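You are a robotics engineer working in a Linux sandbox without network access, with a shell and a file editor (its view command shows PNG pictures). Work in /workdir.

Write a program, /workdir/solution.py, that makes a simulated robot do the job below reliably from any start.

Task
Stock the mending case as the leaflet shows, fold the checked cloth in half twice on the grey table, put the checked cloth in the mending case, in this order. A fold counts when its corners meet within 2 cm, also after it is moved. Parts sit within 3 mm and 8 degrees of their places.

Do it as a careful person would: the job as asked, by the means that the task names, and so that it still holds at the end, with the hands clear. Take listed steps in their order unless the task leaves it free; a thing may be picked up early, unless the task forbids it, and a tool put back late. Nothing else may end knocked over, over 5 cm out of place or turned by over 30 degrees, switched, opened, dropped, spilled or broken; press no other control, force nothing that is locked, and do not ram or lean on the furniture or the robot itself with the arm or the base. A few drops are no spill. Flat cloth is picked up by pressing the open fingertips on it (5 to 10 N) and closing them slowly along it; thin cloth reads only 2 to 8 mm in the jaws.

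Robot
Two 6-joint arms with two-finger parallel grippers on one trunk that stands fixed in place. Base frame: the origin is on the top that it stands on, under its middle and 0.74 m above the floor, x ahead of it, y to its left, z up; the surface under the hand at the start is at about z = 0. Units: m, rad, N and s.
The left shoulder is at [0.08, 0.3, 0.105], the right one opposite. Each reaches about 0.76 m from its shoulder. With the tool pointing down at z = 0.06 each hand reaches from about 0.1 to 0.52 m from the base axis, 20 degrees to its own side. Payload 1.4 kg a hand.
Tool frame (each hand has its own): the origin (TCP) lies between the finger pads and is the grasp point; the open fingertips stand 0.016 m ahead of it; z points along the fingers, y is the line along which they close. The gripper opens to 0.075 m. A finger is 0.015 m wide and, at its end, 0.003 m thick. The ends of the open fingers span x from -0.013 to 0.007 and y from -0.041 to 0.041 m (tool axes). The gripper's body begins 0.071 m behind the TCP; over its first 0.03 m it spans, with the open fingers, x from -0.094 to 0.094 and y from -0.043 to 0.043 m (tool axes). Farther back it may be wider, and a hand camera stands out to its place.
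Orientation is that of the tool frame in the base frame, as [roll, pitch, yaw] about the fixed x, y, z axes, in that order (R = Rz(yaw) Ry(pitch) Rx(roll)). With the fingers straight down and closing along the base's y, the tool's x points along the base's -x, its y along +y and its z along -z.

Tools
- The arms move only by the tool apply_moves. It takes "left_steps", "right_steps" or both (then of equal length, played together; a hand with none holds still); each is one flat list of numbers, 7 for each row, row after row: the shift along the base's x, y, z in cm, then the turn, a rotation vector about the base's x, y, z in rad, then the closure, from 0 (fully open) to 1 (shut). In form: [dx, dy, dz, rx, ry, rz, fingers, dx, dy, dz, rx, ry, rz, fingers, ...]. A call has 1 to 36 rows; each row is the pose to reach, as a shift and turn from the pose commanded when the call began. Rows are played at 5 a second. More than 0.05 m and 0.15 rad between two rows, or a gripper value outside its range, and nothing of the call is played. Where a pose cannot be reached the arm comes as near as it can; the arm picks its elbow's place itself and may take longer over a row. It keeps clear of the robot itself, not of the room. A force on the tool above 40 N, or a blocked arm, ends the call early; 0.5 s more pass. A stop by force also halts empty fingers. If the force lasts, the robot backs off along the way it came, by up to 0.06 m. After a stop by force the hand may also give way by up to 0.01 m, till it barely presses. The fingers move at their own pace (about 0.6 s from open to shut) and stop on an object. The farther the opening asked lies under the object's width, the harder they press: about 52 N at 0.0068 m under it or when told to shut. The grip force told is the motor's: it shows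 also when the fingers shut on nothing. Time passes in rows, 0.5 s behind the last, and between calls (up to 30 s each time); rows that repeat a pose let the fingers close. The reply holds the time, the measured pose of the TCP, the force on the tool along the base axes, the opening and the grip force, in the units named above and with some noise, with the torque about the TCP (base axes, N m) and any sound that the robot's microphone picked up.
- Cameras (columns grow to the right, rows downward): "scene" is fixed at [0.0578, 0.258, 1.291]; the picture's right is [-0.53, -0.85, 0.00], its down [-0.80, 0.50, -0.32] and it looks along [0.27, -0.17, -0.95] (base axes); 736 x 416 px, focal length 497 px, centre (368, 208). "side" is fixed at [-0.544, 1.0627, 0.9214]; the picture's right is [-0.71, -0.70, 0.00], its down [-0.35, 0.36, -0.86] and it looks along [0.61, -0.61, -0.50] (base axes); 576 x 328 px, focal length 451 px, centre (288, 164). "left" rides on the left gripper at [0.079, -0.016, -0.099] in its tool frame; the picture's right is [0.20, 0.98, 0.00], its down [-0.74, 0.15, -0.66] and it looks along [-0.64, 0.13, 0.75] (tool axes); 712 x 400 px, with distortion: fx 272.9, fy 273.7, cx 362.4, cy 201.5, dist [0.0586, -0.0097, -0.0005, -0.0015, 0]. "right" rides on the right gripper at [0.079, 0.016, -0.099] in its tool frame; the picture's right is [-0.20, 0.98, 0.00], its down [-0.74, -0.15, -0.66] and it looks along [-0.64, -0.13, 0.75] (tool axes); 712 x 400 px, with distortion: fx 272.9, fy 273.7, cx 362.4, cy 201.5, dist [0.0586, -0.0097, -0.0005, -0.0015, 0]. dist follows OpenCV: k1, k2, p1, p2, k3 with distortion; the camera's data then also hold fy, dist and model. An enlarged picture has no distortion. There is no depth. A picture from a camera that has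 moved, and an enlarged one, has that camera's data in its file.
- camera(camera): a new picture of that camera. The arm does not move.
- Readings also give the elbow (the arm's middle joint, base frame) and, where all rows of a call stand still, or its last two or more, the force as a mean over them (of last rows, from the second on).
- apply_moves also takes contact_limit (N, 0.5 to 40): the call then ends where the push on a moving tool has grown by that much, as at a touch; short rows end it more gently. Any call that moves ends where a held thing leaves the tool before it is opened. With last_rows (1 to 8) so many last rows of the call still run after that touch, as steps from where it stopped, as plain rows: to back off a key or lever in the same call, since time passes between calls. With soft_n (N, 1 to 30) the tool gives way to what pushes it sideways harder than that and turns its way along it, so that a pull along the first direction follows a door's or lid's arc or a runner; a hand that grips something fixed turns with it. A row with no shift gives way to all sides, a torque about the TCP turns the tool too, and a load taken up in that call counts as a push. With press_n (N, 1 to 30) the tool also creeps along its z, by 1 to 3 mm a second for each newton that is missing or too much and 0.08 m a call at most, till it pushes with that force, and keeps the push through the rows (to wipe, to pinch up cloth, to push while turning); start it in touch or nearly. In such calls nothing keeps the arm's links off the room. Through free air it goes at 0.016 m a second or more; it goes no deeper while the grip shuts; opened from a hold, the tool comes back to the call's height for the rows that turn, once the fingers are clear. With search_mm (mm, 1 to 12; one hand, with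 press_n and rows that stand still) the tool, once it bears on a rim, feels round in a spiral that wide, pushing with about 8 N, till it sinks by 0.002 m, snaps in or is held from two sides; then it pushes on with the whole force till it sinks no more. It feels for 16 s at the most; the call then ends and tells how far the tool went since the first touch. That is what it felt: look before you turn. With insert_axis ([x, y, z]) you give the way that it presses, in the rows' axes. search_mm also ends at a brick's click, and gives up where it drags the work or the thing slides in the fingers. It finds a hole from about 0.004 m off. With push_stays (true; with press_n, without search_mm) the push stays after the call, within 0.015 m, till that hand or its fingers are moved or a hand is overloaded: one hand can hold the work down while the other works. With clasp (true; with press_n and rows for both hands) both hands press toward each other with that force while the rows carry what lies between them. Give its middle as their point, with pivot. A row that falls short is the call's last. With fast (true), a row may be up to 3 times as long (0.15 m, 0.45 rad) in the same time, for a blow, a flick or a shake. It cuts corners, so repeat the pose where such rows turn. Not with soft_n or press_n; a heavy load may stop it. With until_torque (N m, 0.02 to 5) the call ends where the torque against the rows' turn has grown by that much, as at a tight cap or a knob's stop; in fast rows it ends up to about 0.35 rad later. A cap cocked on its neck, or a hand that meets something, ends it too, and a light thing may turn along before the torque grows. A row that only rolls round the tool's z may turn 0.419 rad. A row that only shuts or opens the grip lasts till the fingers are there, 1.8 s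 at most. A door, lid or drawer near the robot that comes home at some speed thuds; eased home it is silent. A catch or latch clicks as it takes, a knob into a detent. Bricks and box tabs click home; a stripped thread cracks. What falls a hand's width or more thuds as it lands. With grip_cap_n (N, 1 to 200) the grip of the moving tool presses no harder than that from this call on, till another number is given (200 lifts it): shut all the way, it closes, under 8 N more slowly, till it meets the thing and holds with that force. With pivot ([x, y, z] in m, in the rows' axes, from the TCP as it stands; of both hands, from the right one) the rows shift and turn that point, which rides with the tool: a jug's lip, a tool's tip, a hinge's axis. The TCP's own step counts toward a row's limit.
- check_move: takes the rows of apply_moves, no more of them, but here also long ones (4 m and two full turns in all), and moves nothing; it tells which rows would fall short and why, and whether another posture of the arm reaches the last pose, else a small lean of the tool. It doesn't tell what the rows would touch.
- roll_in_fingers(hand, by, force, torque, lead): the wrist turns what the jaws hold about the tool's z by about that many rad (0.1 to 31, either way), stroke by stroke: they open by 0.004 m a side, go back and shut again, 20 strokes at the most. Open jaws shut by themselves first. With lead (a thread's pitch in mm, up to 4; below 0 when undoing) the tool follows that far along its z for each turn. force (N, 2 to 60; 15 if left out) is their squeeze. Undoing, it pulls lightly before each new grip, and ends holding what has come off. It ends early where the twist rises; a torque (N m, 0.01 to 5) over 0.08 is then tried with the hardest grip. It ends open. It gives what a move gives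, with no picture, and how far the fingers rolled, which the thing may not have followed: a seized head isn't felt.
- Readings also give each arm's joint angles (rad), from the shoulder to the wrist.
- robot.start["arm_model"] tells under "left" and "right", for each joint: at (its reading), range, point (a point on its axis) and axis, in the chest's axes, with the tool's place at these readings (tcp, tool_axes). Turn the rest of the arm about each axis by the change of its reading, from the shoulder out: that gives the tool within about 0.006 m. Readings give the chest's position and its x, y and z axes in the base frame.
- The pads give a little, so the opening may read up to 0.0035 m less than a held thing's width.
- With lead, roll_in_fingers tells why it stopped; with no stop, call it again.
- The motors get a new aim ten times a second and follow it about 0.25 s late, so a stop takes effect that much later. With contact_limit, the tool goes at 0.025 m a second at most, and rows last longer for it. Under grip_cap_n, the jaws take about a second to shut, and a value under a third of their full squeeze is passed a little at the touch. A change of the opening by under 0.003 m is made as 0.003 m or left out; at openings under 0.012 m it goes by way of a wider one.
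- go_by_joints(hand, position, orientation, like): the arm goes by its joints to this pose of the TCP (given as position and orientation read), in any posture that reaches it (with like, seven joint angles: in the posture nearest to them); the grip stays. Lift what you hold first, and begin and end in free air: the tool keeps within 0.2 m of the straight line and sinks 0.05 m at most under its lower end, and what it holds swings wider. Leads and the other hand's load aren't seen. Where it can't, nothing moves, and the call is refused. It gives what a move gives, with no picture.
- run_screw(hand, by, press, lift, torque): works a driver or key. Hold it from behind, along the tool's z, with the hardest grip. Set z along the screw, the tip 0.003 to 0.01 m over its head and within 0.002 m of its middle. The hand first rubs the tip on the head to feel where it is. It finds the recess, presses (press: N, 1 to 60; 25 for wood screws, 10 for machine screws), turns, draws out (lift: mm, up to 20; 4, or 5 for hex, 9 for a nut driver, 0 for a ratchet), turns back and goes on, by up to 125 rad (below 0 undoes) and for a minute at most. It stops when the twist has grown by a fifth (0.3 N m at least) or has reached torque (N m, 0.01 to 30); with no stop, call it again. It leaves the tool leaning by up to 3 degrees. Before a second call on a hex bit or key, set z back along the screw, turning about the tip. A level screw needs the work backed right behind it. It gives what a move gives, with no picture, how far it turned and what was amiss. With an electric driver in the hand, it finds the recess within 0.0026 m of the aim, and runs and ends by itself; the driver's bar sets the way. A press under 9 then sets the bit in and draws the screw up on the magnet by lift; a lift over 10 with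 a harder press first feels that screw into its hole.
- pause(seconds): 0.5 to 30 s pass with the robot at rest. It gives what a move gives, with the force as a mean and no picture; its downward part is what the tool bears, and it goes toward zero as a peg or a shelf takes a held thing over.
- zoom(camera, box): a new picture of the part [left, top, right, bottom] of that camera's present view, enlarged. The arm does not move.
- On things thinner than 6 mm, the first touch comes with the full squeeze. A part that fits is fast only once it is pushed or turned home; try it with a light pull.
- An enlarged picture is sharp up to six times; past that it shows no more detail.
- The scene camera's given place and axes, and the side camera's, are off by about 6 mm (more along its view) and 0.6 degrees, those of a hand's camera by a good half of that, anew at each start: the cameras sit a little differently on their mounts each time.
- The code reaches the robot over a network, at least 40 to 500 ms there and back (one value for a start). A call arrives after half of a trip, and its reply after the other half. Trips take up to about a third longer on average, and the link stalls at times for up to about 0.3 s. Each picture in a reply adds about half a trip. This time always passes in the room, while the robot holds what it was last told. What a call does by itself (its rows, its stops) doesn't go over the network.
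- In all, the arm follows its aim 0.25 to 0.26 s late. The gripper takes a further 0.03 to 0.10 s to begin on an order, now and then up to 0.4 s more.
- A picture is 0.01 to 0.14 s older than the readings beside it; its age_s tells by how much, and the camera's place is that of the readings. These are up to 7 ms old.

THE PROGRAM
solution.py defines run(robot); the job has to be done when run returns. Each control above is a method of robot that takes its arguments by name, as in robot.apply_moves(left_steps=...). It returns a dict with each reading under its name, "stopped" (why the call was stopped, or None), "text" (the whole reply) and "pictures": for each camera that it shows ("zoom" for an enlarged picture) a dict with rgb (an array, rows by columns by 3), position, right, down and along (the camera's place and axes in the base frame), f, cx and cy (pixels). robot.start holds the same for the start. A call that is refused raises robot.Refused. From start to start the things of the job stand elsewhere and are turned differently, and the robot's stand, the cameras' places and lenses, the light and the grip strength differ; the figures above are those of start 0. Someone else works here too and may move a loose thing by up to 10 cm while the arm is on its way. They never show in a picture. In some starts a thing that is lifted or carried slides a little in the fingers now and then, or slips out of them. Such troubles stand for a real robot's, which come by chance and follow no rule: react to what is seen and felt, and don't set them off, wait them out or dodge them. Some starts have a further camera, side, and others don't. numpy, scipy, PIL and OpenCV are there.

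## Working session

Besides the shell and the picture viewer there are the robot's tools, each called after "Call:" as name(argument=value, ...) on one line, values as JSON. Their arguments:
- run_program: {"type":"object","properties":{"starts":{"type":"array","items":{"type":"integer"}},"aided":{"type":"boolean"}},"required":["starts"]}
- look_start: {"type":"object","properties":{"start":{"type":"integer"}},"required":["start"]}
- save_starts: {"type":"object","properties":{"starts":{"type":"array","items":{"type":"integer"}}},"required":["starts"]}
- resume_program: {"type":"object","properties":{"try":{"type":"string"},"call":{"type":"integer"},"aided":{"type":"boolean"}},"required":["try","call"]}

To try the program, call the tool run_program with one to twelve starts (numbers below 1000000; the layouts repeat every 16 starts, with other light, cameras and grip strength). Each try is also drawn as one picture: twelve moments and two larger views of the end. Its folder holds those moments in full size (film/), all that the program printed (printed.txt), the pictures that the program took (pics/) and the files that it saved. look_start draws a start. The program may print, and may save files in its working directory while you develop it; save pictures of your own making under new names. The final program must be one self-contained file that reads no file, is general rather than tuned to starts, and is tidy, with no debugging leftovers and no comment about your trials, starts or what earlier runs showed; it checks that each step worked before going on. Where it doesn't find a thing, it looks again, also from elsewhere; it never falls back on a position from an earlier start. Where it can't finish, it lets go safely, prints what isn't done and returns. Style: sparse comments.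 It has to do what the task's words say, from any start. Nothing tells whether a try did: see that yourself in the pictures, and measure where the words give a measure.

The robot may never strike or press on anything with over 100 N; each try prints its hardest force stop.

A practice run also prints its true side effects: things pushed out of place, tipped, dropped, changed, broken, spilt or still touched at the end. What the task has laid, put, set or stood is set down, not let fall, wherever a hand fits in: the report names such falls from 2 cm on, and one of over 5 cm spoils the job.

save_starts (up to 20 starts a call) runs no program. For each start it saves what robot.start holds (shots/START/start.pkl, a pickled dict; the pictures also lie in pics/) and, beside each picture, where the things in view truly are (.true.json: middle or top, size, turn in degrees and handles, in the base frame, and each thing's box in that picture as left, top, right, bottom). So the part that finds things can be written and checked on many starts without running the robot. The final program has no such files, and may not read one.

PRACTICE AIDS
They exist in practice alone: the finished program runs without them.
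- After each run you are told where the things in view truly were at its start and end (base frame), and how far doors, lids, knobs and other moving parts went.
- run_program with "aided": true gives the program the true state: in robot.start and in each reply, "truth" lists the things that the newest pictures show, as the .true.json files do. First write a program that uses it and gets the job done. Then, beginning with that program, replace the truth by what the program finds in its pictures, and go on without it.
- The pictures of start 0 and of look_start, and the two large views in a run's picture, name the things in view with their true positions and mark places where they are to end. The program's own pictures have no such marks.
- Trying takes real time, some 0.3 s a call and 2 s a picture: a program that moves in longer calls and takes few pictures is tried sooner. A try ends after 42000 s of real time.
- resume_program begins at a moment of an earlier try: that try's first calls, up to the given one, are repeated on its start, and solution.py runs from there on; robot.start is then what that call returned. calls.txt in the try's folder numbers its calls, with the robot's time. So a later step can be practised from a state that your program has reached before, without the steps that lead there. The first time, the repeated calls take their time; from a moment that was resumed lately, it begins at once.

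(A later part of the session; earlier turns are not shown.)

```bash
cd /workdir && cat > rb.py <<'E'
"""rb.py GLOB TAG main.py...: build with all matching states embedded; resume() picks by arm position"""
import sys,glob,subprocess,base64,zlib,re
fs=sorted(sum([glob.glob(f'runs/{g}/state_{sys.argv[2]}.pkl') for g in sys.argv[1].split(',')],[]))
open('x/_st.py','w').write('import base64,zlib\nSTATES=[zlib.decompress(base64.b64decode(s)) for s in '+repr([base64.b64encode(zlib.compress(open(f,'rb').read())) for f in fs])+']\n')
print(*[f.split('/')[1]+':'+f.split('state_')[1][:-4]+':'+re.findall(r'(\d+) \d+s +STATE '+f.split('state_')[1][:-4]+'\n',open(f.rsplit('/',1)[0]+'/log.txt').read())[-1] for f in fs])
subprocess.run(['python3','build.py','x/_st.py']+sys.argv[3:])
E
cat > e.py <<'E'
from ed import *
sub('dev_hooks.py',"    st = load_state(STATE); rig","    st = min(map(load_state, globals().get('STATES') or [STATE]), key=lambda s: sum(norm(np.array(getattr(s, 'rig', s).reading[k]) - robot.start[k]) for k in ('left_position', 'right_position')) + .01 * abs(getattr(s, 'rig', s).reading['clock'] - robot.start['clock'])); rig")
sub('dev_hooks.py',"def resume(robot):\n","def resume(robot):\n    robot.start = {**robot.start, **robot.pause(seconds=.5)} if 'left_position' not in robot.start else robot.start\n")
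E
python3 e.py; python3 rb.py "046_*" slid x/c11.py
```

```text
2098 lines
046_start0:slid:172 046_start13:slid:170 046_start2:slid:171 046_start29:slid:156 046_start45:slid:171 046_start9:slid:165
```

Call:
resume_program(try="046_start13", call=170, aided=true)

```text
start 13: the program ran to its end; ended at 348 s after 19 calls; force stops 0; side effects: none; picture: runs/047_start13/film.png
truly, at the start (base frame, m): cotton spool middle [0.056, -0.473, 0.017], turned -27.0 degrees; cotton spool middle [0.288, -0.62, 0.017], turned 107.0 degrees; cotton spool middle [0.468, -0.498, 0.017], turned 150.0 degrees; cotton spool middle [0.14, -0.47, 0.017], turned 128.0 degrees; cotton spool middle [0.198, -0.545, 0.017], turned -156.0 degrees; pin pot middle [0.396, -0.567, 0.013], turned 113.0 degrees; thimble middle [0.585, -0.343, 0.011], turned 150.0 degrees; needle tube middle [0.487, -0.581, 0.031], turned -117.0 degrees; tape measure middle [0.256, -0.475, 0.008], turned 70.0 degrees; checked cloth middle [0.334, 0.066, 0.001], its own corners [[0.168, 0.244, 0.002], [0.159, -0.089, 0.001], [0.491, -0.105, 0.001], [0.5, 0.229, 0.001]], 100% lying open; grey table top [0.298, -0.07, 0.0], turned -90.0 degrees; mending case top [0.391, -0.292, 0.005], turned -90.0 degrees; mending kit leaflet middle [0.613, 0.055, 0.143], turned -87.0 degrees
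truly, at the end (base frame, m): cotton spool middle [0.056, -0.473, 0.017], turned -27.0 degrees; cotton spool middle [0.288, -0.62, 0.017], turned 107.0 degrees; cotton spool middle [0.468, -0.498, 0.017], turned 150.0 degrees; cotton spool middle [0.14, -0.47, 0.017], turned 128.0 degrees; cotton spool middle [0.198, -0.545, 0.017], turned -156.0 degrees; pin pot middle [0.396, -0.567, 0.013], turned 113.0 degrees; thimble middle [0.585, -0.343, 0.011], turned 150.0 degrees; needle tube middle [0.487, -0.581, 0.031], turned -117.0 degrees; tape measure middle [0.256, -0.475, 0.008], turned 70.0 degrees; checked cloth middle [0.392, -0.287, 0.01], its own corners [[0.48, -0.206, 0.006], [0.466, -0.22, 0.022], [0.472, -0.21, 0.018], [0.467, -0.207, 0.008]], 26% lying open; grey table top [0.298, -0.07, 0.0], turned -90.0 degrees; mending case top [0.391, -0.292, 0.005], turned -90.0 degrees
```

```bash
cd /workdir && ls -t runs | head -2; ./lg $(ls -t runs | head -1)
```

```text
047_start13
046_start0
9 326s cloth beside | @459,71 5,2,1 -2,-5,17 4,4,12 -7,-2,3 | max 18 0.027 0.27
9 326s tip [5.8 -0.4 1.5]
11 331s cloth shut | @458,62 6,4,1 -2,-7,17 4,4,12 -7,-1,3 | max 21 0.027 0.26
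11 331s GAP 8.4 [11.9 0.7 1.2]
14 339s cloth laid | @471,-212 9,6,6 -6,-10,22 1,0,18 -4,4,8 | max 27 0.039 0.26
14 339s GAP 7.6
19 347s cloth sheet [400. -299.] 1.54 [169. 170.] 0.93 | @471,-211 9,5,6 -5,-9,22 1,1,18 -4,4,8 | max 25 0.036 0.26
```

```bash
cd /workdir && cat > e.py <<'E'
from ed import *
between('7_cloth.py',"        rig.carry({arm: [tool(edge, depth - .015, .04)","        arm.look(); dev_cloth('laid')",'''        for stop in [tool(edge, depth - .015, .04), *(tool(tray, inward + depth - length / 2, height) for inward, height in T['path'])]:
            rig.carry({arm: [stop]}); rig.call('camera', camera='scene'); dev_cloth('way')
''')
sub('7_cloth.py',"force=9)","force=9, path=((.19, .05), (.12, .05), (.03, .035), (0, .018)))")
sub('dev_hooks.py',"""' '.join(show(x - flat(C.mean(0))) for x in C)""","""' '.join(f'{i}:{show(C[i] - C[0])}' for i in (3, 2, 1))""")
E
python3 e.py; python3 rb.py "046_*" slid x/c11.py
```

```text
2098 lines
046_start0:slid:172 046_start13:slid:170 046_start2:slid:171 046_start29:slid:156 046_start45:slid:171 046_start9:slid:165
```

Call:
resume_program(try="046_start9", call=165, aided=true)

```text
start 9: the program ran to its end; ended at 373 s after 27 calls; force stops 0; side effects: none; picture: runs/048_start9/film.png
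truly, at the start (base frame, m): cotton spool middle [0.367, -0.557, 0.017], turned -92.0 degrees; cotton spool middle [0.422, -0.606, 0.017], turned 103.0 degrees; cotton spool middle [0.454, -0.67, 0.017], turned 170.0 degrees; cotton spool middle [0.14, -0.508, 0.017], turned 2.0 degrees; cotton spool middle [0.188, -0.489, 0.017], turned 12.0 degrees; pin pot middle [0.661, -0.443, 0.013], turned 84.0 degrees; thimble middle [0.395, -0.515, 0.011], turned 91.0 degrees; needle tube middle [0.45, -0.559, 0.031], turned -173.0 degrees; tape measure middle [0.298, -0.525, 0.008], turned -175.0 degrees; checked cloth middle [0.336, 0.042, 0.001], its own corners [[0.105, 0.118, 0.002], [0.256, -0.179, 0.001], [0.555, -0.034, 0.001], [0.404, 0.264, 0.001]], 100% lying open; grey table top [0.348, -0.12, 0.0], turned -90.0 degrees; mending case top [0.441, -0.342, 0.005], turned -90.0 degrees; mending kit leaflet middle [0.66, 0.069, 0.143], turned -92.0 degrees; mending case middle [0.398, -0.342, 0.017], turned -90.0 degrees
truly, at the end (base frame, m): cotton spool middle [0.367, -0.557, 0.017], turned -92.0 degrees; cotton spool middle [0.422, -0.606, 0.017], turned 103.0 degrees; cotton spool middle [0.454, -0.67, 0.017], turned 170.0 degrees; cotton spool middle [0.14, -0.508, 0.017], turned 2.0 degrees; cotton spool middle [0.188, -0.489, 0.017], turned 12.0 degrees; pin pot middle [0.661, -0.443, 0.013], turned 84.0 degrees; thimble middle [0.395, -0.515, 0.011], turned 91.0 degrees; needle tube middle [0.45, -0.559, 0.031], turned -173.0 degrees; tape measure middle [0.298, -0.525, 0.008], turned -175.0 degrees; checked cloth middle [0.447, -0.337, 0.01], its own corners [[0.528, -0.25, 0.006], [0.53, -0.275, 0.02], [0.529, -0.261, 0.02], [0.517, -0.259,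 0.008]], 26% lying open; grey table top [0.348, -0.12, 0.0], turned -90.0 degrees; mending case top [0.441, -0.342, 0.005], turned -90.0 degrees; mending case middle [0.398, -0.342, 0.017], turned -90.0 degrees
```

Call:
resume_program(try="046_start2", call=171, aided=true)

```text
start 2: the program ran to its end; ended at 333 s after 27 calls; force stops 0; side effects: none; picture: runs/049_start2/film.png
truly, at the start (base frame, m): cotton spool middle [0.306, -0.59, 0.017], turned 42.0 degrees; cotton spool middle [0.118, -0.582, 0.017], turned -128.0 degrees; cotton spool middle [0.396, -0.587, 0.017], turned -150.0 degrees; cotton spool middle [-0.015, -0.398, 0.017], turned 23.0 degrees; cotton spool middle [0.114, -0.524, 0.017], turned 66.0 degrees; pin pot middle [0.403, -0.642, 0.013], turned 72.0 degrees; thimble middle [0.24, -0.616, 0.011], turned 137.0 degrees; needle tube middle [0.537, -0.478, 0.031], turned -17.0 degrees; tape measure middle [0.127, -0.659, 0.008], turned 171.0 degrees; checked cloth middle [0.277, -0.04, 0.001], its own corners [[0.059, 0.07, 0.002], [0.166, -0.246, 0.001], [0.483, -0.146, 0.001], [0.377, 0.17, 0.001]], 100% lying open; grey table top [0.298, -0.17, 0.0], turned -90.0 degrees; mending case top [0.391, -0.392, 0.005], turned -90.0 degrees; mending case middle [0.348, -0.392, 0.017], turned -90.0 degrees; mending kit leaflet middle [0.613, -0.023, 0.143], turned -88.0 degrees
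truly, at the end (base frame, m): cotton spool middle [0.306, -0.59, 0.017], turned 42.0 degrees; cotton spool middle [0.118, -0.582, 0.017], turned -128.0 degrees; cotton spool middle [0.396, -0.587, 0.017], turned -150.0 degrees; cotton spool middle [-0.015, -0.398, 0.017], turned 23.0 degrees; cotton spool middle [0.114, -0.524, 0.017], turned 66.0 degrees; pin pot middle [0.403, -0.642, 0.013], turned 72.0 degrees; thimble middle [0.24, -0.616, 0.011], turned 137.0 degrees; needle tube middle [0.537, -0.478, 0.031], turned -17.0 degrees; tape measure middle [0.127, -0.659, 0.008], turned 171.0 degrees; checked cloth middle [0.402, -0.391, 0.01], its own corners [[0.485, -0.304, 0.006], [0.484, -0.333, 0.023], [0.488, -0.315, 0.017], [0.473, -0.312, 0.008]], 27% lying open; grey table top [0.298, -0.17, 0.0], turned -90.0 degrees; mending case top [0.391, -0.392, 0.005], turned -90.0 degrees; mending case middle [0.348, -0.392, 0.017], turned -90.0 degrees
```

Call:
resume_program(try="046_start0", call=172, aided=true)

```text
start 0: the program ran to its end; ended at 440 s after 27 calls; force stops 0; side effects: none; picture: runs/050_start0/film.png
truly, at the start (base frame, m): cotton spool middle [0.608, -0.289, 0.017], turned -85.0 degrees; cotton spool middle [0.57, -0.341, 0.017], turned -99.0 degrees; cotton spool middle [0.171, -0.197, 0.017], turned 55.0 degrees; cotton spool middle [0.337, -0.315, 0.017], turned 88.0 degrees; cotton spool middle [0.617, -0.213, 0.017], turned -111.0 degrees; pin pot middle [0.293, -0.381, 0.013], turned 149.0 degrees; thimble middle [0.333, -0.47, 0.011], turned -112.0 degrees; needle tube middle [0.398, -0.299, 0.031], turned 33.0 degrees; tape measure middle [0.475, -0.467, 0.008], turned -158.0 degrees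; checked cloth middle [0.386, 0.232, 0.001], its own corners [[0.227, 0.417, 0.002], [0.205, 0.084, 0.001], [0.536, 0.055, 0.001], [0.559, 0.388, 0.001]], 100% lying open; grey table top [0.348, 0.08, 0.0], turned -90.0 degrees; mending case top [0.441, -0.142, 0.005], turned -90.0 degrees; mending case middle [0.398, -0.142, 0.017], turned -90.0 degrees; mending kit leaflet middle [0.647, 0.203, 0.143], turned -90.0 degrees
truly, at the end (base frame, m): cotton spool middle [0.608, -0.289, 0.017], turned -85.0 degrees; cotton spool middle [0.57, -0.341, 0.017], turned -99.0 degrees; cotton spool middle [0.171, -0.197, 0.017], turned 55.0 degrees; cotton spool middle [0.337, -0.315, 0.017], turned 88.0 degrees; cotton spool middle [0.617, -0.213, 0.017], turned -111.0 degrees; pin pot middle [0.293, -0.381, 0.013], turned 149.0 degrees; thimble middle [0.333, -0.47, 0.011], turned -112.0 degrees; needle tube middle [0.398, -0.299, 0.031], turned 33.0 degrees; tape measure middle [0.475, -0.467, 0.008], turned -158.0 degrees; checked cloth middle [0.442, -0.14, 0.01], its own corners [[0.526, -0.054, 0.006], [0.514, -0.072, 0.016], [0.518, -0.061, 0.022], [0.52, -0.069, 0.008]], 26% lying open; grey table top [0.348, 0.08, 0.0], turned -90.0 degrees; mending case top [0.441, -0.142, 0.005], turned -90.0 degrees; mending kit leaflet middle [0.647, 0.203, 0.143], turned -90.0 degrees
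```

```bash
cd /workdir && for r in $(ls -t runs | head -3); do echo == $r; ./lg $r | cut -d' ' -f3-; done
```

```text
== 050_start0
TIGHT r ['<module>', 'run', 'stow', 'follow'] 4 [0.43 -0.02 0.03] own 171 range 0.28
cloth beside | @515,196 3:-5,-11,2 2:-9,6,14 1:-14,-6,9 | max 21 0.031 0.27
tip [3.9 2.1 1.2]
TIGHT r ['<module>', 'run', 'stow', 'squeeze'] -2 [0.43 -0.02 0.03] own 172 range 0.28
cloth shut | @511,188 3:-4,-11,2 2:-10,6,15 1:-14,-9,9 | max 22 0.027 0.25
GAP 4.8 [11. 3.4 0.4]
cloth way | @512,183 3:-5,-11,2 2:-9,0,16 1:-12,-13,8 | max 19 0.04 0.25
cloth way | @521,116 3:-5,-12,2 2:-9,0,16 1:-13,-13,9 | max 20 0.063 0.24
cloth way | @520,45 3:-5,-13,2 2:-8,-1,15 1:-12,-14,7 | max 19 0.063 0.23
cloth way | @518,-40 3:-5,-11,-8 2:-7,-6,7 1:-11,-15,-2 | max 18 0.049 0.24
cloth way | @520,-65 3:-6,-16,2 2:-8,-9,17 1:-12,-20,10 | max 25 0.035 0.25
cloth laid | @520,-65 3:-6,-16,2 2:-8,-9,17 1:-12,-20,10 | max 25 0.035 0.25
GAP 3.6
cloth sheet [447. -139.] 1.57 [171. 165.] 0.93 | @520,-64 3:-6,-15,2 2:-8,-7,16 1:-12,-18,10 | max 23 0.033 0.26
== 049_start2
cloth beside | @472,-48 3:-13,-3,2 2:-1,2,11 1:-8,-12,17 | max 22 0.029 0.27
tip [4.6 -1.8 2. ]
cloth shut | @474,-59 3:-12,-4,2 2:3,-6,11 1:-3,-23,17 | max 28 0.029 0.26
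GAP 3.6 [16.2 0.2 4.4]
cloth way | @473,-68 3:-12,-4,2 2:2,-6,11 1:-3,-23,17 | max 28 0.047 0.25
cloth way | @475,-140 3:-12,-4,2 2:3,-6,11 1:-3,-23,17 | max 28 0.066 0.23
cloth way | @477,-202 3:-11,-6,2 2:4,-7,10 1:-2,-22,14 | max 26 0.072 0.24
cloth way | @483,-294 3:-13,-7,-1 2:3,-11,7 1:-2,-29,13 | max 31 0.058 0.24
cloth way | @482,-317 3:-12,-8,2 2:3,-12,11 1:-1,-31,17 | max 35 0.043 0.26
cloth laid | @482,-317 3:-12,-8,2 2:3,-12,11 1:-1,-31,17 | max 35 0.043 0.26
GAP 3.6
cloth sheet [410. -363.] 1.53 [172. 169.] 0.93 | @482,-316 3:-12,-8,2 2:3,-11,11 1:-1,-29,17 | max 33 0.033 0.27
== 048_start9
cloth beside | @517,18 3:-11,-6,2 2:-2,6,13 1:-2,-4,12 | max 18 0.029 0.27
tip [4.8 -0.3 0. ]
cloth shut | @518,8 3:-11,-6,2 2:-2,1,14 1:-2,-11,13 | max 17 0.031 0.26
GAP 8.7 [9.8 1. 0.2]
cloth way | @520,3 3:-11,-6,2 2:-2,1,14 1:-1,-12,13 | max 17 0.052 0.24
cloth way | @524,-91 3:-12,-5,2 2:-2,1,14 1:-3,-12,13 | max 17 0.068 0.23
cloth way | @520,-149 3:-10,-7,2 2:1,-5,13 1:1,-17,11 | max 20 0.074 0.24
cloth way | @528,-242 3:-11,-7,-4 2:1,-9,7 1:2,-23,6 | max 23 0.061 0.23
cloth way | @526,-262 3:-11,-9,2 2:1,-10,14 1:2,-25,15 | max 29 0.046 0.24
cloth laid | @526,-262 3:-11,-9,2 2:1,-10,14 1:2,-25,15 | max 29 0.046 0.24
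GAP 7.8
cloth sheet [438. -328.] 1.57 [168. 170.] 0.94 | @526,-261 3:-11,-9,2 2:1,-11,14 1:2,-25,14 | max 28 0.033 0.26
```

```bash
cd /workdir && cat > e.py <<'E'
from ed import *
sub('7_cloth.py',"path=((.19, .05), (.12, .05), (.03, .035), (0, .018)))","lead=.008, path=((.28, .12), (.16, .12), (.06, .12), (.025, .07), (0, .018)))")
sub('7_cloth.py',"arm.pressing(tool(edge, depth, .004, gap), T['force'])","arm.pressing(tool(edge, depth + min(.5 * (opening - gap), T['lead']), .004, gap), T['force'])")
sub('7_cloth.py',"tool(edge, depth - .015, .04)","tool(edge, depth - .005, .04)")
sub('7_cloth.py',"np.arange(0, .7, .05)","np.arange(0, .8, .02)")
E
python3 e.py; python3 rb.py "046_*" slid x/c11.py
```

```text
2098 lines
046_start0:slid:172 046_start13:slid:170 046_start2:slid:171 046_start29:slid:156 046_start45:slid:171 046_start9:slid:165
```

Call:
resume_program(try="046_start9", call=165, aided=true)

```text
start 9: the program ran to its end; ended at 377 s after 29 calls; force stops 0; side effects: none; picture: runs/051_start9/film.png
truly, at the start (base frame, m): cotton spool middle [0.367, -0.557, 0.017], turned -92.0 degrees; cotton spool middle [0.422, -0.606, 0.017], turned 103.0 degrees; cotton spool middle [0.454, -0.67, 0.017], turned 170.0 degrees; cotton spool middle [0.14, -0.508, 0.017], turned 2.0 degrees; cotton spool middle [0.188, -0.489, 0.017], turned 12.0 degrees; pin pot middle [0.661, -0.443, 0.013], turned 84.0 degrees; thimble middle [0.395, -0.515, 0.011], turned 91.0 degrees; needle tube middle [0.45, -0.559, 0.031], turned -173.0 degrees; tape measure middle [0.298, -0.525, 0.008], turned -175.0 degrees; checked cloth middle [0.336, 0.042, 0.001], its own corners [[0.105, 0.118, 0.002], [0.256, -0.179, 0.001], [0.555, -0.034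, 0.001], [0.404, 0.264, 0.001]], 100% lying open; grey table top [0.348, -0.12, 0.0], turned -90.0 degrees; mending case top [0.441, -0.342, 0.005], turned -90.0 degrees; mending kit leaflet middle [0.66, 0.069, 0.143], turned -92.0 degrees; mending case middle [0.398, -0.342, 0.017], turned -90.0 degrees
truly, at the end (base frame, m): cotton spool middle [0.367, -0.557, 0.017], turned -92.0 degrees; cotton spool middle [0.422, -0.606, 0.017], turned 103.0 degrees; cotton spool middle [0.454, -0.67, 0.017], turned 170.0 degrees; cotton spool middle [0.14, -0.508, 0.017], turned 2.0 degrees; cotton spool middle [0.188, -0.489, 0.017], turned 12.0 degrees; pin pot middle [0.661, -0.443, 0.013], turned 84.0 degrees; thimble middle [0.395, -0.515, 0.011], turned 91.0 degrees; needle tube middle [0.45, -0.559, 0.031], turned -173.0 degrees; tape measure middle [0.298, -0.525, 0.008], turned -175.0 degrees; checked cloth middle [0.448, -0.36, 0.012], its own corners [[0.549, -0.304, 0.006], [0.545, -0.335, 0.019], [0.551, -0.316, 0.02], [0.538, -0.31, 0.008]], 26% lying open; grey table top [0.348, -0.12, 0.0], turned -90.0 degrees; mending case top [0.441, -0.342, 0.005], turned -90.0 degrees; mending case middle [0.398, -0.342, 0.017], turned -90.0 degrees
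```

Call:
resume_program(try="046_start2", call=171, aided=true)

```text
start 2: the program ran to its end; ended at 337 s after 29 calls; force stops 0; side effects: none; picture: runs/052_start2/film.png
truly, at the start (base frame, m): cotton spool middle [0.306, -0.59, 0.017], turned 42.0 degrees; cotton spool middle [0.118, -0.582, 0.017], turned -128.0 degrees; cotton spool middle [0.396, -0.587, 0.017], turned -150.0 degrees; cotton spool middle [-0.015, -0.398, 0.017], turned 23.0 degrees; cotton spool middle [0.114, -0.524, 0.017], turned 66.0 degrees; pin pot middle [0.403, -0.642, 0.013], turned 72.0 degrees; thimble middle [0.24, -0.616, 0.011], turned 137.0 degrees; needle tube middle [0.537, -0.478, 0.031], turned -17.0 degrees; tape measure middle [0.127, -0.659, 0.008], turned 171.0 degrees; checked cloth middle [0.277, -0.04, 0.001], its own corners [[0.059, 0.07, 0.002], [0.166, -0.246, 0.001], [0.483, -0.146, 0.001], [0.377, 0.17, 0.001]], 100% lying open; grey table top [0.298, -0.17, 0.0], turned -90.0 degrees; mending case top [0.391, -0.392, 0.005], turned -90.0 degrees; mending case middle [0.348, -0.392, 0.017], turned -90.0 degrees; mending kit leaflet middle [0.613, -0.023, 0.143], turned -88.0 degrees
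truly, at the end (base frame, m): cotton spool middle [0.306, -0.59, 0.017], turned 42.0 degrees; cotton spool middle [0.118, -0.582, 0.017], turned -128.0 degrees; cotton spool middle [0.396, -0.587, 0.017], turned -150.0 degrees; cotton spool middle [-0.015, -0.398, 0.017], turned 23.0 degrees; cotton spool middle [0.114, -0.524, 0.017], turned 66.0 degrees; pin pot middle [0.403, -0.642, 0.013], turned 72.0 degrees; thimble middle [0.24, -0.616, 0.011], turned 137.0 degrees; needle tube middle [0.537, -0.478, 0.031], turned -17.0 degrees; tape measure middle [0.127, -0.659, 0.008], turned 171.0 degrees; checked cloth middle [0.401, -0.415, 0.014], its own corners [[0.5, -0.352, 0.006], [0.493, -0.385, 0.023], [0.501, -0.363, 0.017], [0.486, -0.356, 0.008]], 25% lying open; grey table top [0.298, -0.17, 0.0], turned -90.0 degrees; mending case top [0.391, -0.392, 0.005], turned -90.0 degrees; mending case middle [0.348, -0.392, 0.017], turned -90.0 degrees
```

Call:
resume_program(try="046_start13", call=170, aided=true)

```text
start 13: the program ran to its end; ended at 356 s after 29 calls; force stops 0; side effects: none; picture: runs/053_start13/film.png
truly, at the start (base frame, m): cotton spool middle [0.056, -0.473, 0.017], turned -27.0 degrees; cotton spool middle [0.288, -0.62, 0.017], turned 107.0 degrees; cotton spool middle [0.468, -0.498, 0.017], turned 150.0 degrees; cotton spool middle [0.14, -0.47, 0.017], turned 128.0 degrees; cotton spool middle [0.198, -0.545, 0.017], turned -156.0 degrees; pin pot middle [0.396, -0.567, 0.013], turned 113.0 degrees; thimble middle [0.585, -0.343, 0.011], turned 150.0 degrees; needle tube middle [0.487, -0.581, 0.031], turned -117.0 degrees; tape measure middle [0.256, -0.475, 0.008], turned 70.0 degrees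; checked cloth middle [0.334, 0.066, 0.001], its own corners [[0.168, 0.244, 0.002], [0.159, -0.089, 0.001], [0.491, -0.105, 0.001], [0.5, 0.229, 0.001]], 100% lying open; grey table top [0.298, -0.07, 0.0], turned -90.0 degrees; mending case top [0.391, -0.292, 0.005], turned -90.0 degrees; mending kit leaflet middle [0.613, 0.055, 0.143], turned -87.0 degrees
truly, at the end (base frame, m): cotton spool middle [0.056, -0.473, 0.017], turned -27.0 degrees; cotton spool middle [0.288, -0.62, 0.017], turned 107.0 degrees; cotton spool middle [0.468, -0.498, 0.017], turned 150.0 degrees; cotton spool middle [0.14, -0.47, 0.017], turned 128.0 degrees; cotton spool middle [0.198, -0.545, 0.017], turned -156.0 degrees; pin pot middle [0.396, -0.567, 0.013], turned 113.0 degrees; thimble middle [0.585, -0.343, 0.011], turned 150.0 degrees; needle tube middle [0.487, -0.581, 0.031], turned -117.0 degrees; tape measure middle [0.256, -0.475, 0.008], turned 70.0 degrees; checked cloth middle [0.395, -0.304, 0.011], its own corners [[0.488, -0.23, 0.006], [0.474, -0.245, 0.022], [0.481, -0.233, 0.018], [0.475, -0.229, 0.008]], 26% lying open; grey table top [0.298, -0.07, 0.0], turned -90.0 degrees; mending case top [0.391, -0.292, 0.005], turned -90.0 degrees
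```

```bash
cd /workdir && cat > ln <<'E'
#!/bin/bash
# ln N [regex]: logs of the last N runs
for r in $(ls -t /workdir/runs | head -$1 | tac); do echo == $r; /workdir/lg $r "${2:-.}" | cut -d' ' -f3- | sed 's/^cloth //'; done
E
chmod +x ln; ./ln 3
```

```text
== 051_start9
beside | @517,18 3:-11,-6,2 2:-2,6,13 1:-2,-4,12 | max 18 0.029 0.27
tip [4.2 -0.1 -0. ]
shut | @520,12 3:-11,-6,2 2:-2,6,13 1:0,-12,12 | max 18 0.032 0.26
GAP 4.9 [18.3 3.1 0.3]
way | @521,10 3:-11,-6,2 2:-1,4,13 1:1,-14,13 | max 19 0.05 0.25
way | @540,-80 3:-12,-3,2 2:0,4,9 1:-3,-13,11 | max 17 0.136 0.15
way | @543,-192 3:-11,-5,2 2:2,0,9 1:0,-16,17 | max 23 0.141 0.15
way | @546,-317 3:-12,-4,2 2:2,-6,10 1:-3,-22,16 | max 27 0.147 0.15
way | @545,-318 3:-12,-5,2 2:2,-11,13 1:-5,-30,13 | max 33 0.1 0.19
way | @546,-316 3:-11,-6,2 2:2,-12,14 1:-4,-32,13 | max 34 0.046 0.23
laid | @546,-316 3:-11,-6,2 2:2,-12,14 1:-4,-32,13 | max 34 0.046 0.23
GAP 2.9
sheet [439. -349.] 1.21 [168. 171.] 0.91 | @546,-316 3:-11,-6,2 2:2,-12,14 1:-4,-31,13 | max 33 0.038 0.26
== 052_start2
beside | @472,-48 3:-13,-3,2 2:-1,2,11 1:-8,-12,17 | max 22 0.029 0.27
tip [4.8 -1.8 2.1]
shut | @474,-57 3:-12,-3,2 2:2,-2,11 1:-4,-19,17 | max 25 0.029 0.25
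GAP 3.9 [21.2 0.5 3.6]
way | @473,-61 3:-12,-3,2 2:1,-3,11 1:-4,-21,17 | max 27 0.05 0.25
way | @477,-122 3:-12,-4,2 2:2,-1,8 1:-3,-14,11 | max 18 0.135 0.14
way | @484,-234 3:-12,-4,2 2:2,-4,6 1:-2,-18,16 | max 24 0.136 0.15
way | @496,-360 3:-14,-3,2 2:1,-7,9 1:-5,-20,19 | max 28 0.146 0.14
way | @495,-364 3:-14,-4,2 2:1,-11,11 1:-7,-33,17 | max 37 0.096 0.19
way | @495,-364 3:-14,-4,2 2:1,-11,11 1:-7,-33,17 | max 37 0.054 0.23
laid | @495,-364 3:-14,-4,2 2:1,-11,11 1:-7,-33,17 | max 37 0.054 0.23
GAP 3.9
sheet [411. -389.] 1.34 [167. 171.] 0.89 | @495,-364 3:-14,-4,2 2:1,-11,11 1:-7,-33,17 | max 37 0.051 0.25
== 053_start13
beside | @459,71 3:-12,-4,2 2:-1,2,11 1:-7,-7,16 | max 18 0.027 0.27
tip [5. -0.8 1.3]
shut | @458,66 3:-13,-5,2 2:-2,1,11 1:-7,-9,16 | max 19 0.027 0.26
GAP 8.8 [17. 0.4 1.3]
way | @458,64 3:-13,-4,2 2:-2,0,11 1:-8,-11,16 | max 21 0.042 0.25
way | @466,-3 3:-13,-4,2 2:-3,-1,8 1:-9,-8,9 | max 15 0.13 0.15
way | @476,-126 3:-13,-2,2 2:-3,-1,7 1:-10,-7,8 | max 14 0.133 0.16
way | @480,-230 3:-13,2,2 2:-7,0,8 1:-14,-7,11 | max 19 0.134 0.16
way | @479,-236 3:-13,2,2 2:-7,-2,11 1:-15,-14,16 | max 26 0.096 0.2
way | @480,-234 3:-13,1,2 2:-7,-3,12 1:-14,-15,16 | max 26 0.044 0.23
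laid | @480,-234 3:-13,1,2 2:-7,-3,12 1:-14,-15,16 | max 26 0.044 0.23
GAP 8.2
sheet [405. -315.] 1.49 [171. 169.] 0.91 | @480,-234 3:-13,1,2 2:-7,-3,12 1:-14,-15,16 | max 26 0.036 0.26
```

```bash
cd /workdir
cat > e.py <<'E'
from ed import *
sub('7_cloth.py',"lead=.008, path=((.28, .12), (.16, .12), (.06, .12), (.025, .07), (0, .018)))","lead=.005, path=((.2, .042), (.12, .042), (.03, .032), (0, .016)))")
sub('../x/c11.py',"T.update(room=1); f.stow()","T.update(room=1,depth=.033); f.arrange(flat(apply(f.tray,.27*X)),X,-Y,.025); save_state(f,rig,'slid'); f.stow()")
E
python3 e.py; python3 rb.py "046_*" slid x/c11.py
```

```text
2098 lines
046_start0:slid:172 046_start13:slid:170 046_start2:slid:171 046_start29:slid:156 046_start45:slid:171 046_start9:slid:165
```

Call:
resume_program(try="046_start9", call=165, aided=true)

```text
start 9: the program ran to its end; ended at 422 s after 49 calls; force stops 0; side effects: none; picture: runs/054_start9/film.png
truly, at the start (base frame, m): cotton spool middle [0.367, -0.557, 0.017], turned -92.0 degrees; cotton spool middle [0.422, -0.606, 0.017], turned 103.0 degrees; cotton spool middle [0.454, -0.67, 0.017], turned 170.0 degrees; cotton spool middle [0.14, -0.508, 0.017], turned 2.0 degrees; cotton spool middle [0.188, -0.489, 0.017], turned 12.0 degrees; pin pot middle [0.661, -0.443, 0.013], turned 84.0 degrees; thimble middle [0.395, -0.515, 0.011], turned 91.0 degrees; needle tube middle [0.45, -0.559, 0.031], turned -173.0 degrees; tape measure middle [0.298, -0.525, 0.008], turned -175.0 degrees; checked cloth middle [0.336, 0.042, 0.001], its own corners [[0.105, 0.118, 0.002], [0.256, -0.179, 0.001], [0.555, -0.034, 0.001], [0.404, 0.264, 0.001]], 100% lying open; grey table top [0.348, -0.12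, 0.0], turned -90.0 degrees; mending case top [0.441, -0.342, 0.005], turned -90.0 degrees; mending kit leaflet middle [0.66, 0.069, 0.143], turned -92.0 degrees; mending case middle [0.398, -0.342, 0.017], turned -90.0 degrees
truly, at the end (base frame, m): cotton spool middle [0.367, -0.557, 0.017], turned -92.0 degrees; cotton spool middle [0.422, -0.606, 0.017], turned 103.0 degrees; cotton spool middle [0.454, -0.67, 0.017], turned 170.0 degrees; cotton spool middle [0.14, -0.508, 0.017], turned 2.0 degrees; cotton spool middle [0.188, -0.489, 0.017], turned 12.0 degrees; pin pot middle [0.661, -0.443, 0.013], turned 84.0 degrees; thimble middle [0.395, -0.515, 0.011], turned 91.0 degrees; needle tube middle [0.45, -0.559, 0.031], turned -173.0 degrees; tape measure middle [0.298, -0.525, 0.008], turned -175.0 degrees; checked cloth middle [0.439, -0.324, 0.014], its own corners [[0.521, -0.257, 0.006], [0.504, -0.423, 0.011], [0.52, -0.411, 0.015], [0.512, -0.394, 0.006]], 26% lying open; grey table top [0.348, -0.12, 0.0], turned -90.0 degrees; mending case top [0.441, -0.342, 0.005], turned -90.0 degrees; mending case middle [0.398, -0.342, 0.017], turned -90.0 degrees
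```

Call:
resume_program(try="046_start2", call=171, aided=true)

```text
start 2: the program ran to its end; ended at 370 s after 46 calls; force stops 0; side effects: none; picture: runs/055_start2/film.png
truly, at the start (base frame, m): cotton spool middle [0.306, -0.59, 0.017], turned 42.0 degrees; cotton spool middle [0.118, -0.582, 0.017], turned -128.0 degrees; cotton spool middle [0.396, -0.587, 0.017], turned -150.0 degrees; cotton spool middle [-0.015, -0.398, 0.017], turned 23.0 degrees; cotton spool middle [0.114, -0.524, 0.017], turned 66.0 degrees; pin pot middle [0.403, -0.642, 0.013], turned 72.0 degrees; thimble middle [0.24, -0.616, 0.011], turned 137.0 degrees; needle tube middle [0.537, -0.478, 0.031], turned -17.0 degrees; tape measure middle [0.127, -0.659, 0.008], turned 171.0 degrees; checked cloth middle [0.277, -0.04, 0.001], its own corners [[0.059, 0.07, 0.002], [0.166, -0.246, 0.001], [0.483, -0.146, 0.001], [0.377, 0.17, 0.001]], 100% lying open; grey table top [0.298, -0.17, 0.0], turned -90.0 degrees; mending case top [0.391, -0.392, 0.005], turned -90.0 degrees; mending case middle [0.348, -0.392, 0.017], turned -90.0 degrees; mending kit leaflet middle [0.613, -0.023, 0.143], turned -88.0 degrees
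truly, at the end (base frame, m): cotton spool middle [0.306, -0.59, 0.017], turned 42.0 degrees; cotton spool middle [0.118, -0.582, 0.017], turned -128.0 degrees; cotton spool middle [0.396, -0.587, 0.017], turned -150.0 degrees; cotton spool middle [-0.015, -0.398, 0.017], turned 23.0 degrees; cotton spool middle [0.114, -0.524, 0.017], turned 66.0 degrees; pin pot middle [0.403, -0.642, 0.013], turned 72.0 degrees; thimble middle [0.24, -0.616, 0.011], turned 137.0 degrees; needle tube middle [0.537, -0.478, 0.031], turned -17.0 degrees; tape measure middle [0.127, -0.659, 0.008], turned 171.0 degrees; checked cloth middle [0.401, -0.369, 0.016], its own corners [[0.4, -0.281, 0.044], [0.456, -0.475, 0.018], [0.474, -0.466, 0.011], [0.429, -0.408, 0.006]], 26% lying open; grey table top [0.298, -0.17, 0.0], turned -90.0 degrees; mending case top [0.391, -0.392, 0.005], turned -90.0 degrees; mending case middle [0.348, -0.392, 0.017], turned -90.0 degrees
```

Call:
resume_program(try="046_start13", call=170, aided=true)

```text
start 13: the program ran to its end; ended at 393 s after 48 calls; force stops 0; side effects: none; picture: runs/056_start13/film.png
truly, at the start (base frame, m): cotton spool middle [0.056, -0.473, 0.017], turned -27.0 degrees; cotton spool middle [0.288, -0.62, 0.017], turned 107.0 degrees; cotton spool middle [0.468, -0.498, 0.017], turned 150.0 degrees; cotton spool middle [0.14, -0.47, 0.017], turned 128.0 degrees; cotton spool middle [0.198, -0.545, 0.017], turned -156.0 degrees; pin pot middle [0.396, -0.567, 0.013], turned 113.0 degrees; thimble middle [0.585, -0.343, 0.011], turned 150.0 degrees; needle tube middle [0.487, -0.581, 0.031], turned -117.0 degrees; tape measure middle [0.256, -0.475, 0.008], turned 70.0 degrees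; checked cloth middle [0.334, 0.066, 0.001], its own corners [[0.168, 0.244, 0.002], [0.159, -0.089, 0.001], [0.491, -0.105, 0.001], [0.5, 0.229, 0.001]], 100% lying open; grey table top [0.298, -0.07, 0.0], turned -90.0 degrees; mending case top [0.391, -0.292, 0.005], turned -90.0 degrees; mending kit leaflet middle [0.613, 0.055, 0.143], turned -87.0 degrees
truly, at the end (base frame, m): cotton spool middle [0.056, -0.473, 0.017], turned -27.0 degrees; cotton spool middle [0.288, -0.62, 0.017], turned 107.0 degrees; cotton spool middle [0.468, -0.498, 0.017], turned 150.0 degrees; cotton spool middle [0.14, -0.47, 0.017], turned 128.0 degrees; cotton spool middle [0.198, -0.545, 0.017], turned -156.0 degrees; pin pot middle [0.396, -0.567, 0.013], turned 113.0 degrees; thimble middle [0.585, -0.343, 0.011], turned 150.0 degrees; needle tube middle [0.487, -0.581, 0.031], turned -117.0 degrees; tape measure middle [0.256, -0.475, 0.008], turned 70.0 degrees; checked cloth middle [0.4, -0.269, 0.019], its own corners [[0.428, -0.154, 0.025], [0.45, -0.373, 0.016], [0.465, -0.366, 0.011], [0.418, -0.308, 0.006]], 23% lying open; grey table top [0.298, -0.07, 0.0], turned -90.0 degrees; mending case top [0.391, -0.292, 0.005], turned -90.0 degrees
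```

```bash
cd /workdir && ./ln 3; python3 wv.py "05[456]_start*" 4 470 "who=='stow' or (who=='survey' and 'run' in m['who'][-3:] and 'arrange' not in m['who'])"
```

```text
== 054_start9
slide [0.434 -0.066 0. ] -1.7083 right [0.5 -0.1 0.3 -0.13] expect sheet [352. -79.] -1.57 [172. 174.] 0.95
sheet [353. -85.] 0.05 [175. 171.] 0.96 | @439,-167 3:-5,11,2 2:7,2,13 1:-9,-2,12 | max 18 0.029 0.28
slide [0.434 -0.066 0. ] -0.0518 right [0.37 -0.08 0.45 -0.06] expect sheet [434. -66.] 0.00 [175. 171.] 0.96
sheet [426. -65.] 0.00 [174. 171.] 0.96 | @508,-150 3:-5,11,2 2:7,1,13 1:-9,-1,12 | max 19 0.029 0.27
STATE slid
beside | @508,-150 3:-5,11,2 2:6,1,13 1:-9,-1,12 | max 18 0.029 0.27
tip [8.2 0.1 0. ]
shut | @503,-154 3:-5,12,1 2:2,2,16 1:-9,-7,9 | max 21 0.031 0.26
GAP 8.5 [18.6 0.2 1.8]
way | @501,-150 3:-5,10,-3 2:3,4,12 1:-17,1,24 | max 30 0.051 0.24
way | @508,-214 3:-5,10,2 2:5,5,19 1:-14,2,34 | max 36 0.059 0.24
way | @508,-280 3:-7,-21,13 2:5,-37,31 1:-16,-45,43 | max 64 0.064 0.23
way | 515,-233,6 498,-389,48 517,-386,30 504,-374,9 | max 42 0.058 0.23
way | 521,-257,6 498,-417,34 519,-410,22 510,-396,6 | max 37 0.044 0.24
laid | 521,-257,6 498,-417,34 519,-410,22 510,-396,6 | max 37 0.044 0.24
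GAP 4.3
sheet [428. -320.] 0.01 [173. 192.] 0.80 | 521,-257,6 504,-423,11 520,-411,15 512,-394,6 | max 30 0.039 0.26
== 055_start2
slide [0.3983 -0.0976 0. ] -1.5697 right [0.35 -0.15 0.31 0.03] expect sheet [366. -15.] 0.00 [174. 169.] 0.94
sheet [368. -29.] 0.08 [174. 169.] 0.94 | @446,-127 3:-5,12,2 2:2,1,11 1:-13,6,17 | max 22 0.028 0.27
slide [0.3983 -0.0976 0. ] -0.0847 right [0.38 -0.06 0.41 -0.13] expect sheet [398. -98.] 0.00 [174. 169.] 0.94
sheet [392. -87.] 0.00 [175. 169.] 0.95 | @462,-192 3:-4,11,2 2:2,-1,11 1:-13,4,17 | max 21 0.028 0.27
STATE slid
beside | @462,-192 3:-4,11,2 2:2,-1,11 1:-14,4,17 | max 22 0.028 0.27
tip [6.7 -1.3 1.8]
shut | @451,-198 3:-9,9,2 2:-11,-1,21 1:-31,-3,23 | max 38 0.026 0.27
GAP 3.4 [22.8 4.3 6.9]
way | @453,-196 3:-14,10,2 2:-10,1,30 1:-28,1,40 | max 48 0.048 0.27
way | @462,-270 3:-35,3,2 2:-22,-8,27 1:-37,-9,45 | max 58 0.061 0.26
way | @460,-322 3:-44,-34,2 2:-21,-76,21 1:-36,-83,39 | max 98 0.068 0.22
way | 411,-239,32 450,-447,43 468,-445,27 429,-386,6 | max 74 0.054 0.24
way | 400,-280,45 449,-474,27 468,-468,10 429,-408,6 | max 72 0.045 0.25
laid | 400,-280,45 449,-474,27 468,-468,10 429,-408,6 | max 72 0.045 0.25
GAP 3.4
sheet [413. -350.] 1.45 [189. 172.] 0.83 | 400,-281,44 456,-475,18 474,-466,11 429,-408,6 | max 73 0.044 0.26
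== 056_start13
slide [0.3969 -0.0313 0. ] -1.6634 right [0.44 -0.07 0.24 -0.07] expect sheet [296. -27.] -1.57 [173. 173.] 0.91
sheet [306. -29.] 0.02 [172. 171.] 0.94 | @376,-95 3:-4,13,2 2:2,1,11 1:-10,5,16 | max 19 0.027 0.27
slide [0.3969 -0.0313 0. ] -0.015 right [0.34 -0.03 0.43 -0.05] expect sheet [397. -41.] 0.01 [172. 171.] 0.94
sheet [384. -34.] 0.02 [173. 171.] 0.94 | @453,-102 3:-3,13,2 2:2,2,10 1:-10,6,16 | max 19 0.027 0.27
STATE slid
beside | @453,-102 3:-3,13,2 2:2,2,10 1:-10,6,16 | max 19 0.027 0.27
tip [7.8 0.3 1.1]
shut | @443,-107 3:-7,12,2 2:-10,-1,13 1:-27,0,19 | max 33 0.029 0.25
GAP 4.2 [25.1 5.9 2.8]
way | @447,-106 3:-13,11,2 2:-10,1,27 1:-21,2,32 | max 38 0.047 0.25
way | @463,-164 3:-30,1,2 2:-20,-11,29 1:-30,-9,43 | max 53 0.059 0.25
way | @460,-218 3:-53,-24,4 2:-18,-76,28 1:-33,-80,37 | max 94 0.067 0.22
way | 444,-147,1 449,-344,37 461,-344,25 420,-290,6 | max 70 0.071 0.21
way | 428,-154,25 447,-370,24 461,-365,17 418,-308,6 | max 72 0.065 0.22
laid | 428,-154,25 447,-370,24 461,-365,17 418,-308,6 | max 72 0.065 0.22
GAP 3.0
sheet [429. -281.] 1.24 [214. 148.] 0.73 | 428,-154,25 450,-373,16 465,-366,11 418,-308,6 | max 74 0.063 0.23
pictures 7 views 6
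pictures 7 views 6
pictures 7 views 6
12
```

View /workdir/v/a.png

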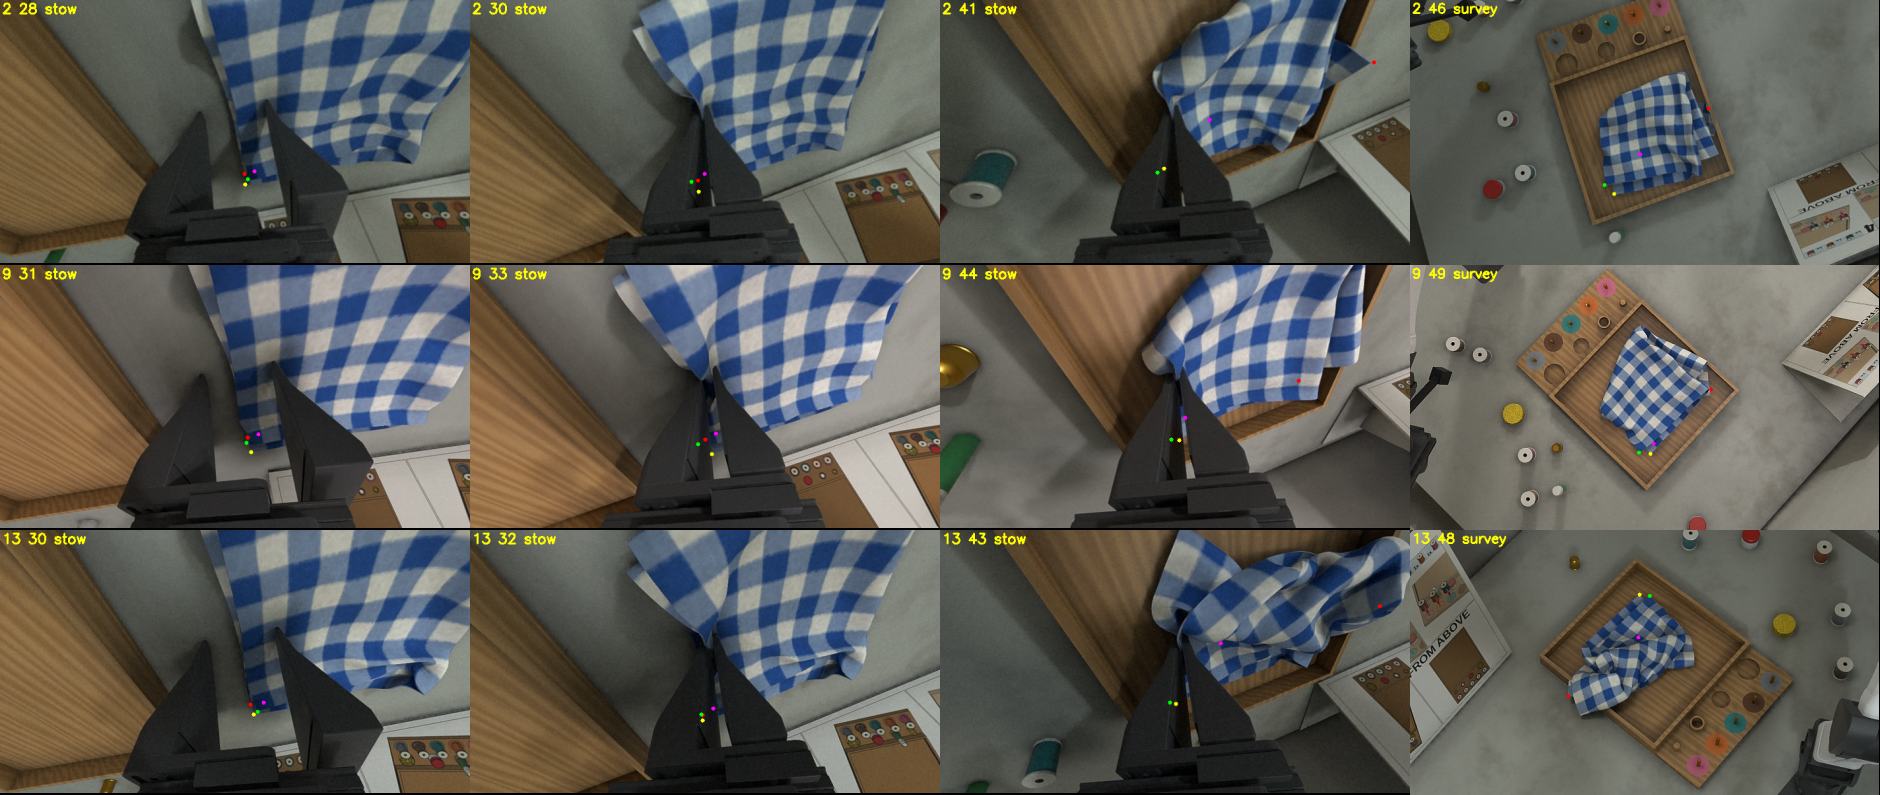

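```bash
cd /workdir
cat > x/c11.py <<'E'

def run(robot):
  try:
    f,rig=resume(robot); T.update(room=1,lead=.004,path=((.19,.04),(.12,.04),(.03,.032),(.0,.014),(.02,.012),(.03,.012),(.04,.012),(.05,.012))); f.stow(); f.survey()
  except Exception as e: dev('CRASH',repr(e),[(x.name,x.lineno) for x in traceback.extract_tb(e.__traceback__)])
E
python3 rb.py "046_*" slid x/c11.py
```

```text
2098 lines
046_start0:slid:172 046_start13:slid:170 046_start2:slid:171 046_start29:slid:156 046_start45:slid:171 046_start9:slid:165
```

Call:
resume_program(try="046_start9", call=165, aided=true)

```text
start 9: the program ran to its end; ended at 380 s after 35 calls; force stops 0; side effects: none; picture: runs/057_start9/film.png
truly, at the start (base frame, m): cotton spool middle [0.367, -0.557, 0.017], turned -92.0 degrees; cotton spool middle [0.422, -0.606, 0.017], turned 103.0 degrees; cotton spool middle [0.454, -0.67, 0.017], turned 170.0 degrees; cotton spool middle [0.14, -0.508, 0.017], turned 2.0 degrees; cotton spool middle [0.188, -0.489, 0.017], turned 12.0 degrees; pin pot middle [0.661, -0.443, 0.013], turned 84.0 degrees; thimble middle [0.395, -0.515, 0.011], turned 91.0 degrees; needle tube middle [0.45, -0.559, 0.031], turned -173.0 degrees; tape measure middle [0.298, -0.525, 0.008], turned -175.0 degrees; checked cloth middle [0.336, 0.042, 0.001], its own corners [[0.105, 0.118, 0.002], [0.256, -0.179, 0.001], [0.555, -0.034, 0.001], [0.404, 0.264, 0.001]], 100% lying open; grey table top [0.348, -0.12, 0.0], turned -90.0 degrees; mending case top [0.441, -0.342, 0.005], turned -90.0 degrees; mending kit leaflet middle [0.66, 0.069, 0.143], turned -92.0 degrees; mending case middle [0.398, -0.342, 0.017], turned -90.0 degrees
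truly, at the end (base frame, m): cotton spool middle [0.367, -0.557, 0.017], turned -92.0 degrees; cotton spool middle [0.422, -0.606, 0.017], turned 103.0 degrees; cotton spool middle [0.454, -0.67, 0.017], turned 170.0 degrees; cotton spool middle [0.14, -0.508, 0.017], turned 2.0 degrees; cotton spool middle [0.188, -0.489, 0.017], turned 12.0 degrees; pin pot middle [0.661, -0.443, 0.013], turned 84.0 degrees; thimble middle [0.395, -0.515, 0.011], turned 91.0 degrees; needle tube middle [0.45, -0.559, 0.031], turned -173.0 degrees; tape measure middle [0.298, -0.525, 0.008], turned -175.0 degrees; checked cloth middle [0.444, -0.308, 0.01], its own corners [[0.528, -0.232, 0.006], [0.53, -0.25, 0.021], [0.53, -0.237, 0.021], [0.517, -0.233, 0.008]], 25% lying open; grey table top [0.348, -0.12, 0.0], turned -90.0 degrees; mending case top [0.441, -0.342, 0.005], turned -90.0 degrees; mending case middle [0.398, -0.342, 0.017], turned -90.0 degrees
```

Call:
resume_program(try="046_start2", call=171, aided=true)

```text
start 2: the program ran to its end; ended at 338 s after 35 calls; force stops 0; side effects: none; picture: runs/058_start2/film.png
truly, at the start (base frame, m): cotton spool middle [0.306, -0.59, 0.017], turned 42.0 degrees; cotton spool middle [0.118, -0.582, 0.017], turned -128.0 degrees; cotton spool middle [0.396, -0.587, 0.017], turned -150.0 degrees; cotton spool middle [-0.015, -0.398, 0.017], turned 23.0 degrees; cotton spool middle [0.114, -0.524, 0.017], turned 66.0 degrees; pin pot middle [0.403, -0.642, 0.013], turned 72.0 degrees; thimble middle [0.24, -0.616, 0.011], turned 137.0 degrees; needle tube middle [0.537, -0.478, 0.031], turned -17.0 degrees; tape measure middle [0.127, -0.659, 0.008], turned 171.0 degrees; checked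 cloth middle [0.277, -0.04, 0.001], its own corners [[0.059, 0.07, 0.002], [0.166, -0.246, 0.001], [0.483, -0.146, 0.001], [0.377, 0.17, 0.001]], 100% lying open; grey table top [0.298, -0.17, 0.0], turned -90.0 degrees; mending case top [0.391, -0.392, 0.005], turned -90.0 degrees; mending case middle [0.348, -0.392, 0.017], turned -90.0 degrees; mending kit leaflet middle [0.613, -0.023, 0.143], turned -88.0 degrees
truly, at the end (base frame, m): cotton spool middle [0.306, -0.59, 0.017], turned 42.0 degrees; cotton spool middle [0.118, -0.582, 0.017], turned -128.0 degrees; cotton spool middle [0.396, -0.587, 0.017], turned -150.0 degrees; cotton spool middle [-0.015, -0.398, 0.017], turned 23.0 degrees; cotton spool middle [0.114, -0.524, 0.017], turned 66.0 degrees; pin pot middle [0.403, -0.642, 0.013], turned 72.0 degrees; thimble middle [0.24, -0.616, 0.011], turned 137.0 degrees; needle tube middle [0.537, -0.478, 0.031], turned -17.0 degrees; tape measure middle [0.127, -0.659, 0.008], turned 171.0 degrees; checked cloth middle [0.401, -0.361, 0.01], its own corners [[0.487, -0.282, 0.006], [0.485, -0.305, 0.023], [0.488, -0.288, 0.018], [0.472, -0.284, 0.008]], 25% lying open; grey table top [0.298, -0.17, 0.0], turned -90.0 degrees; mending case top [0.391, -0.392, 0.005], turned -90.0 degrees; mending case middle [0.348, -0.392, 0.017], turned -90.0 degrees
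```

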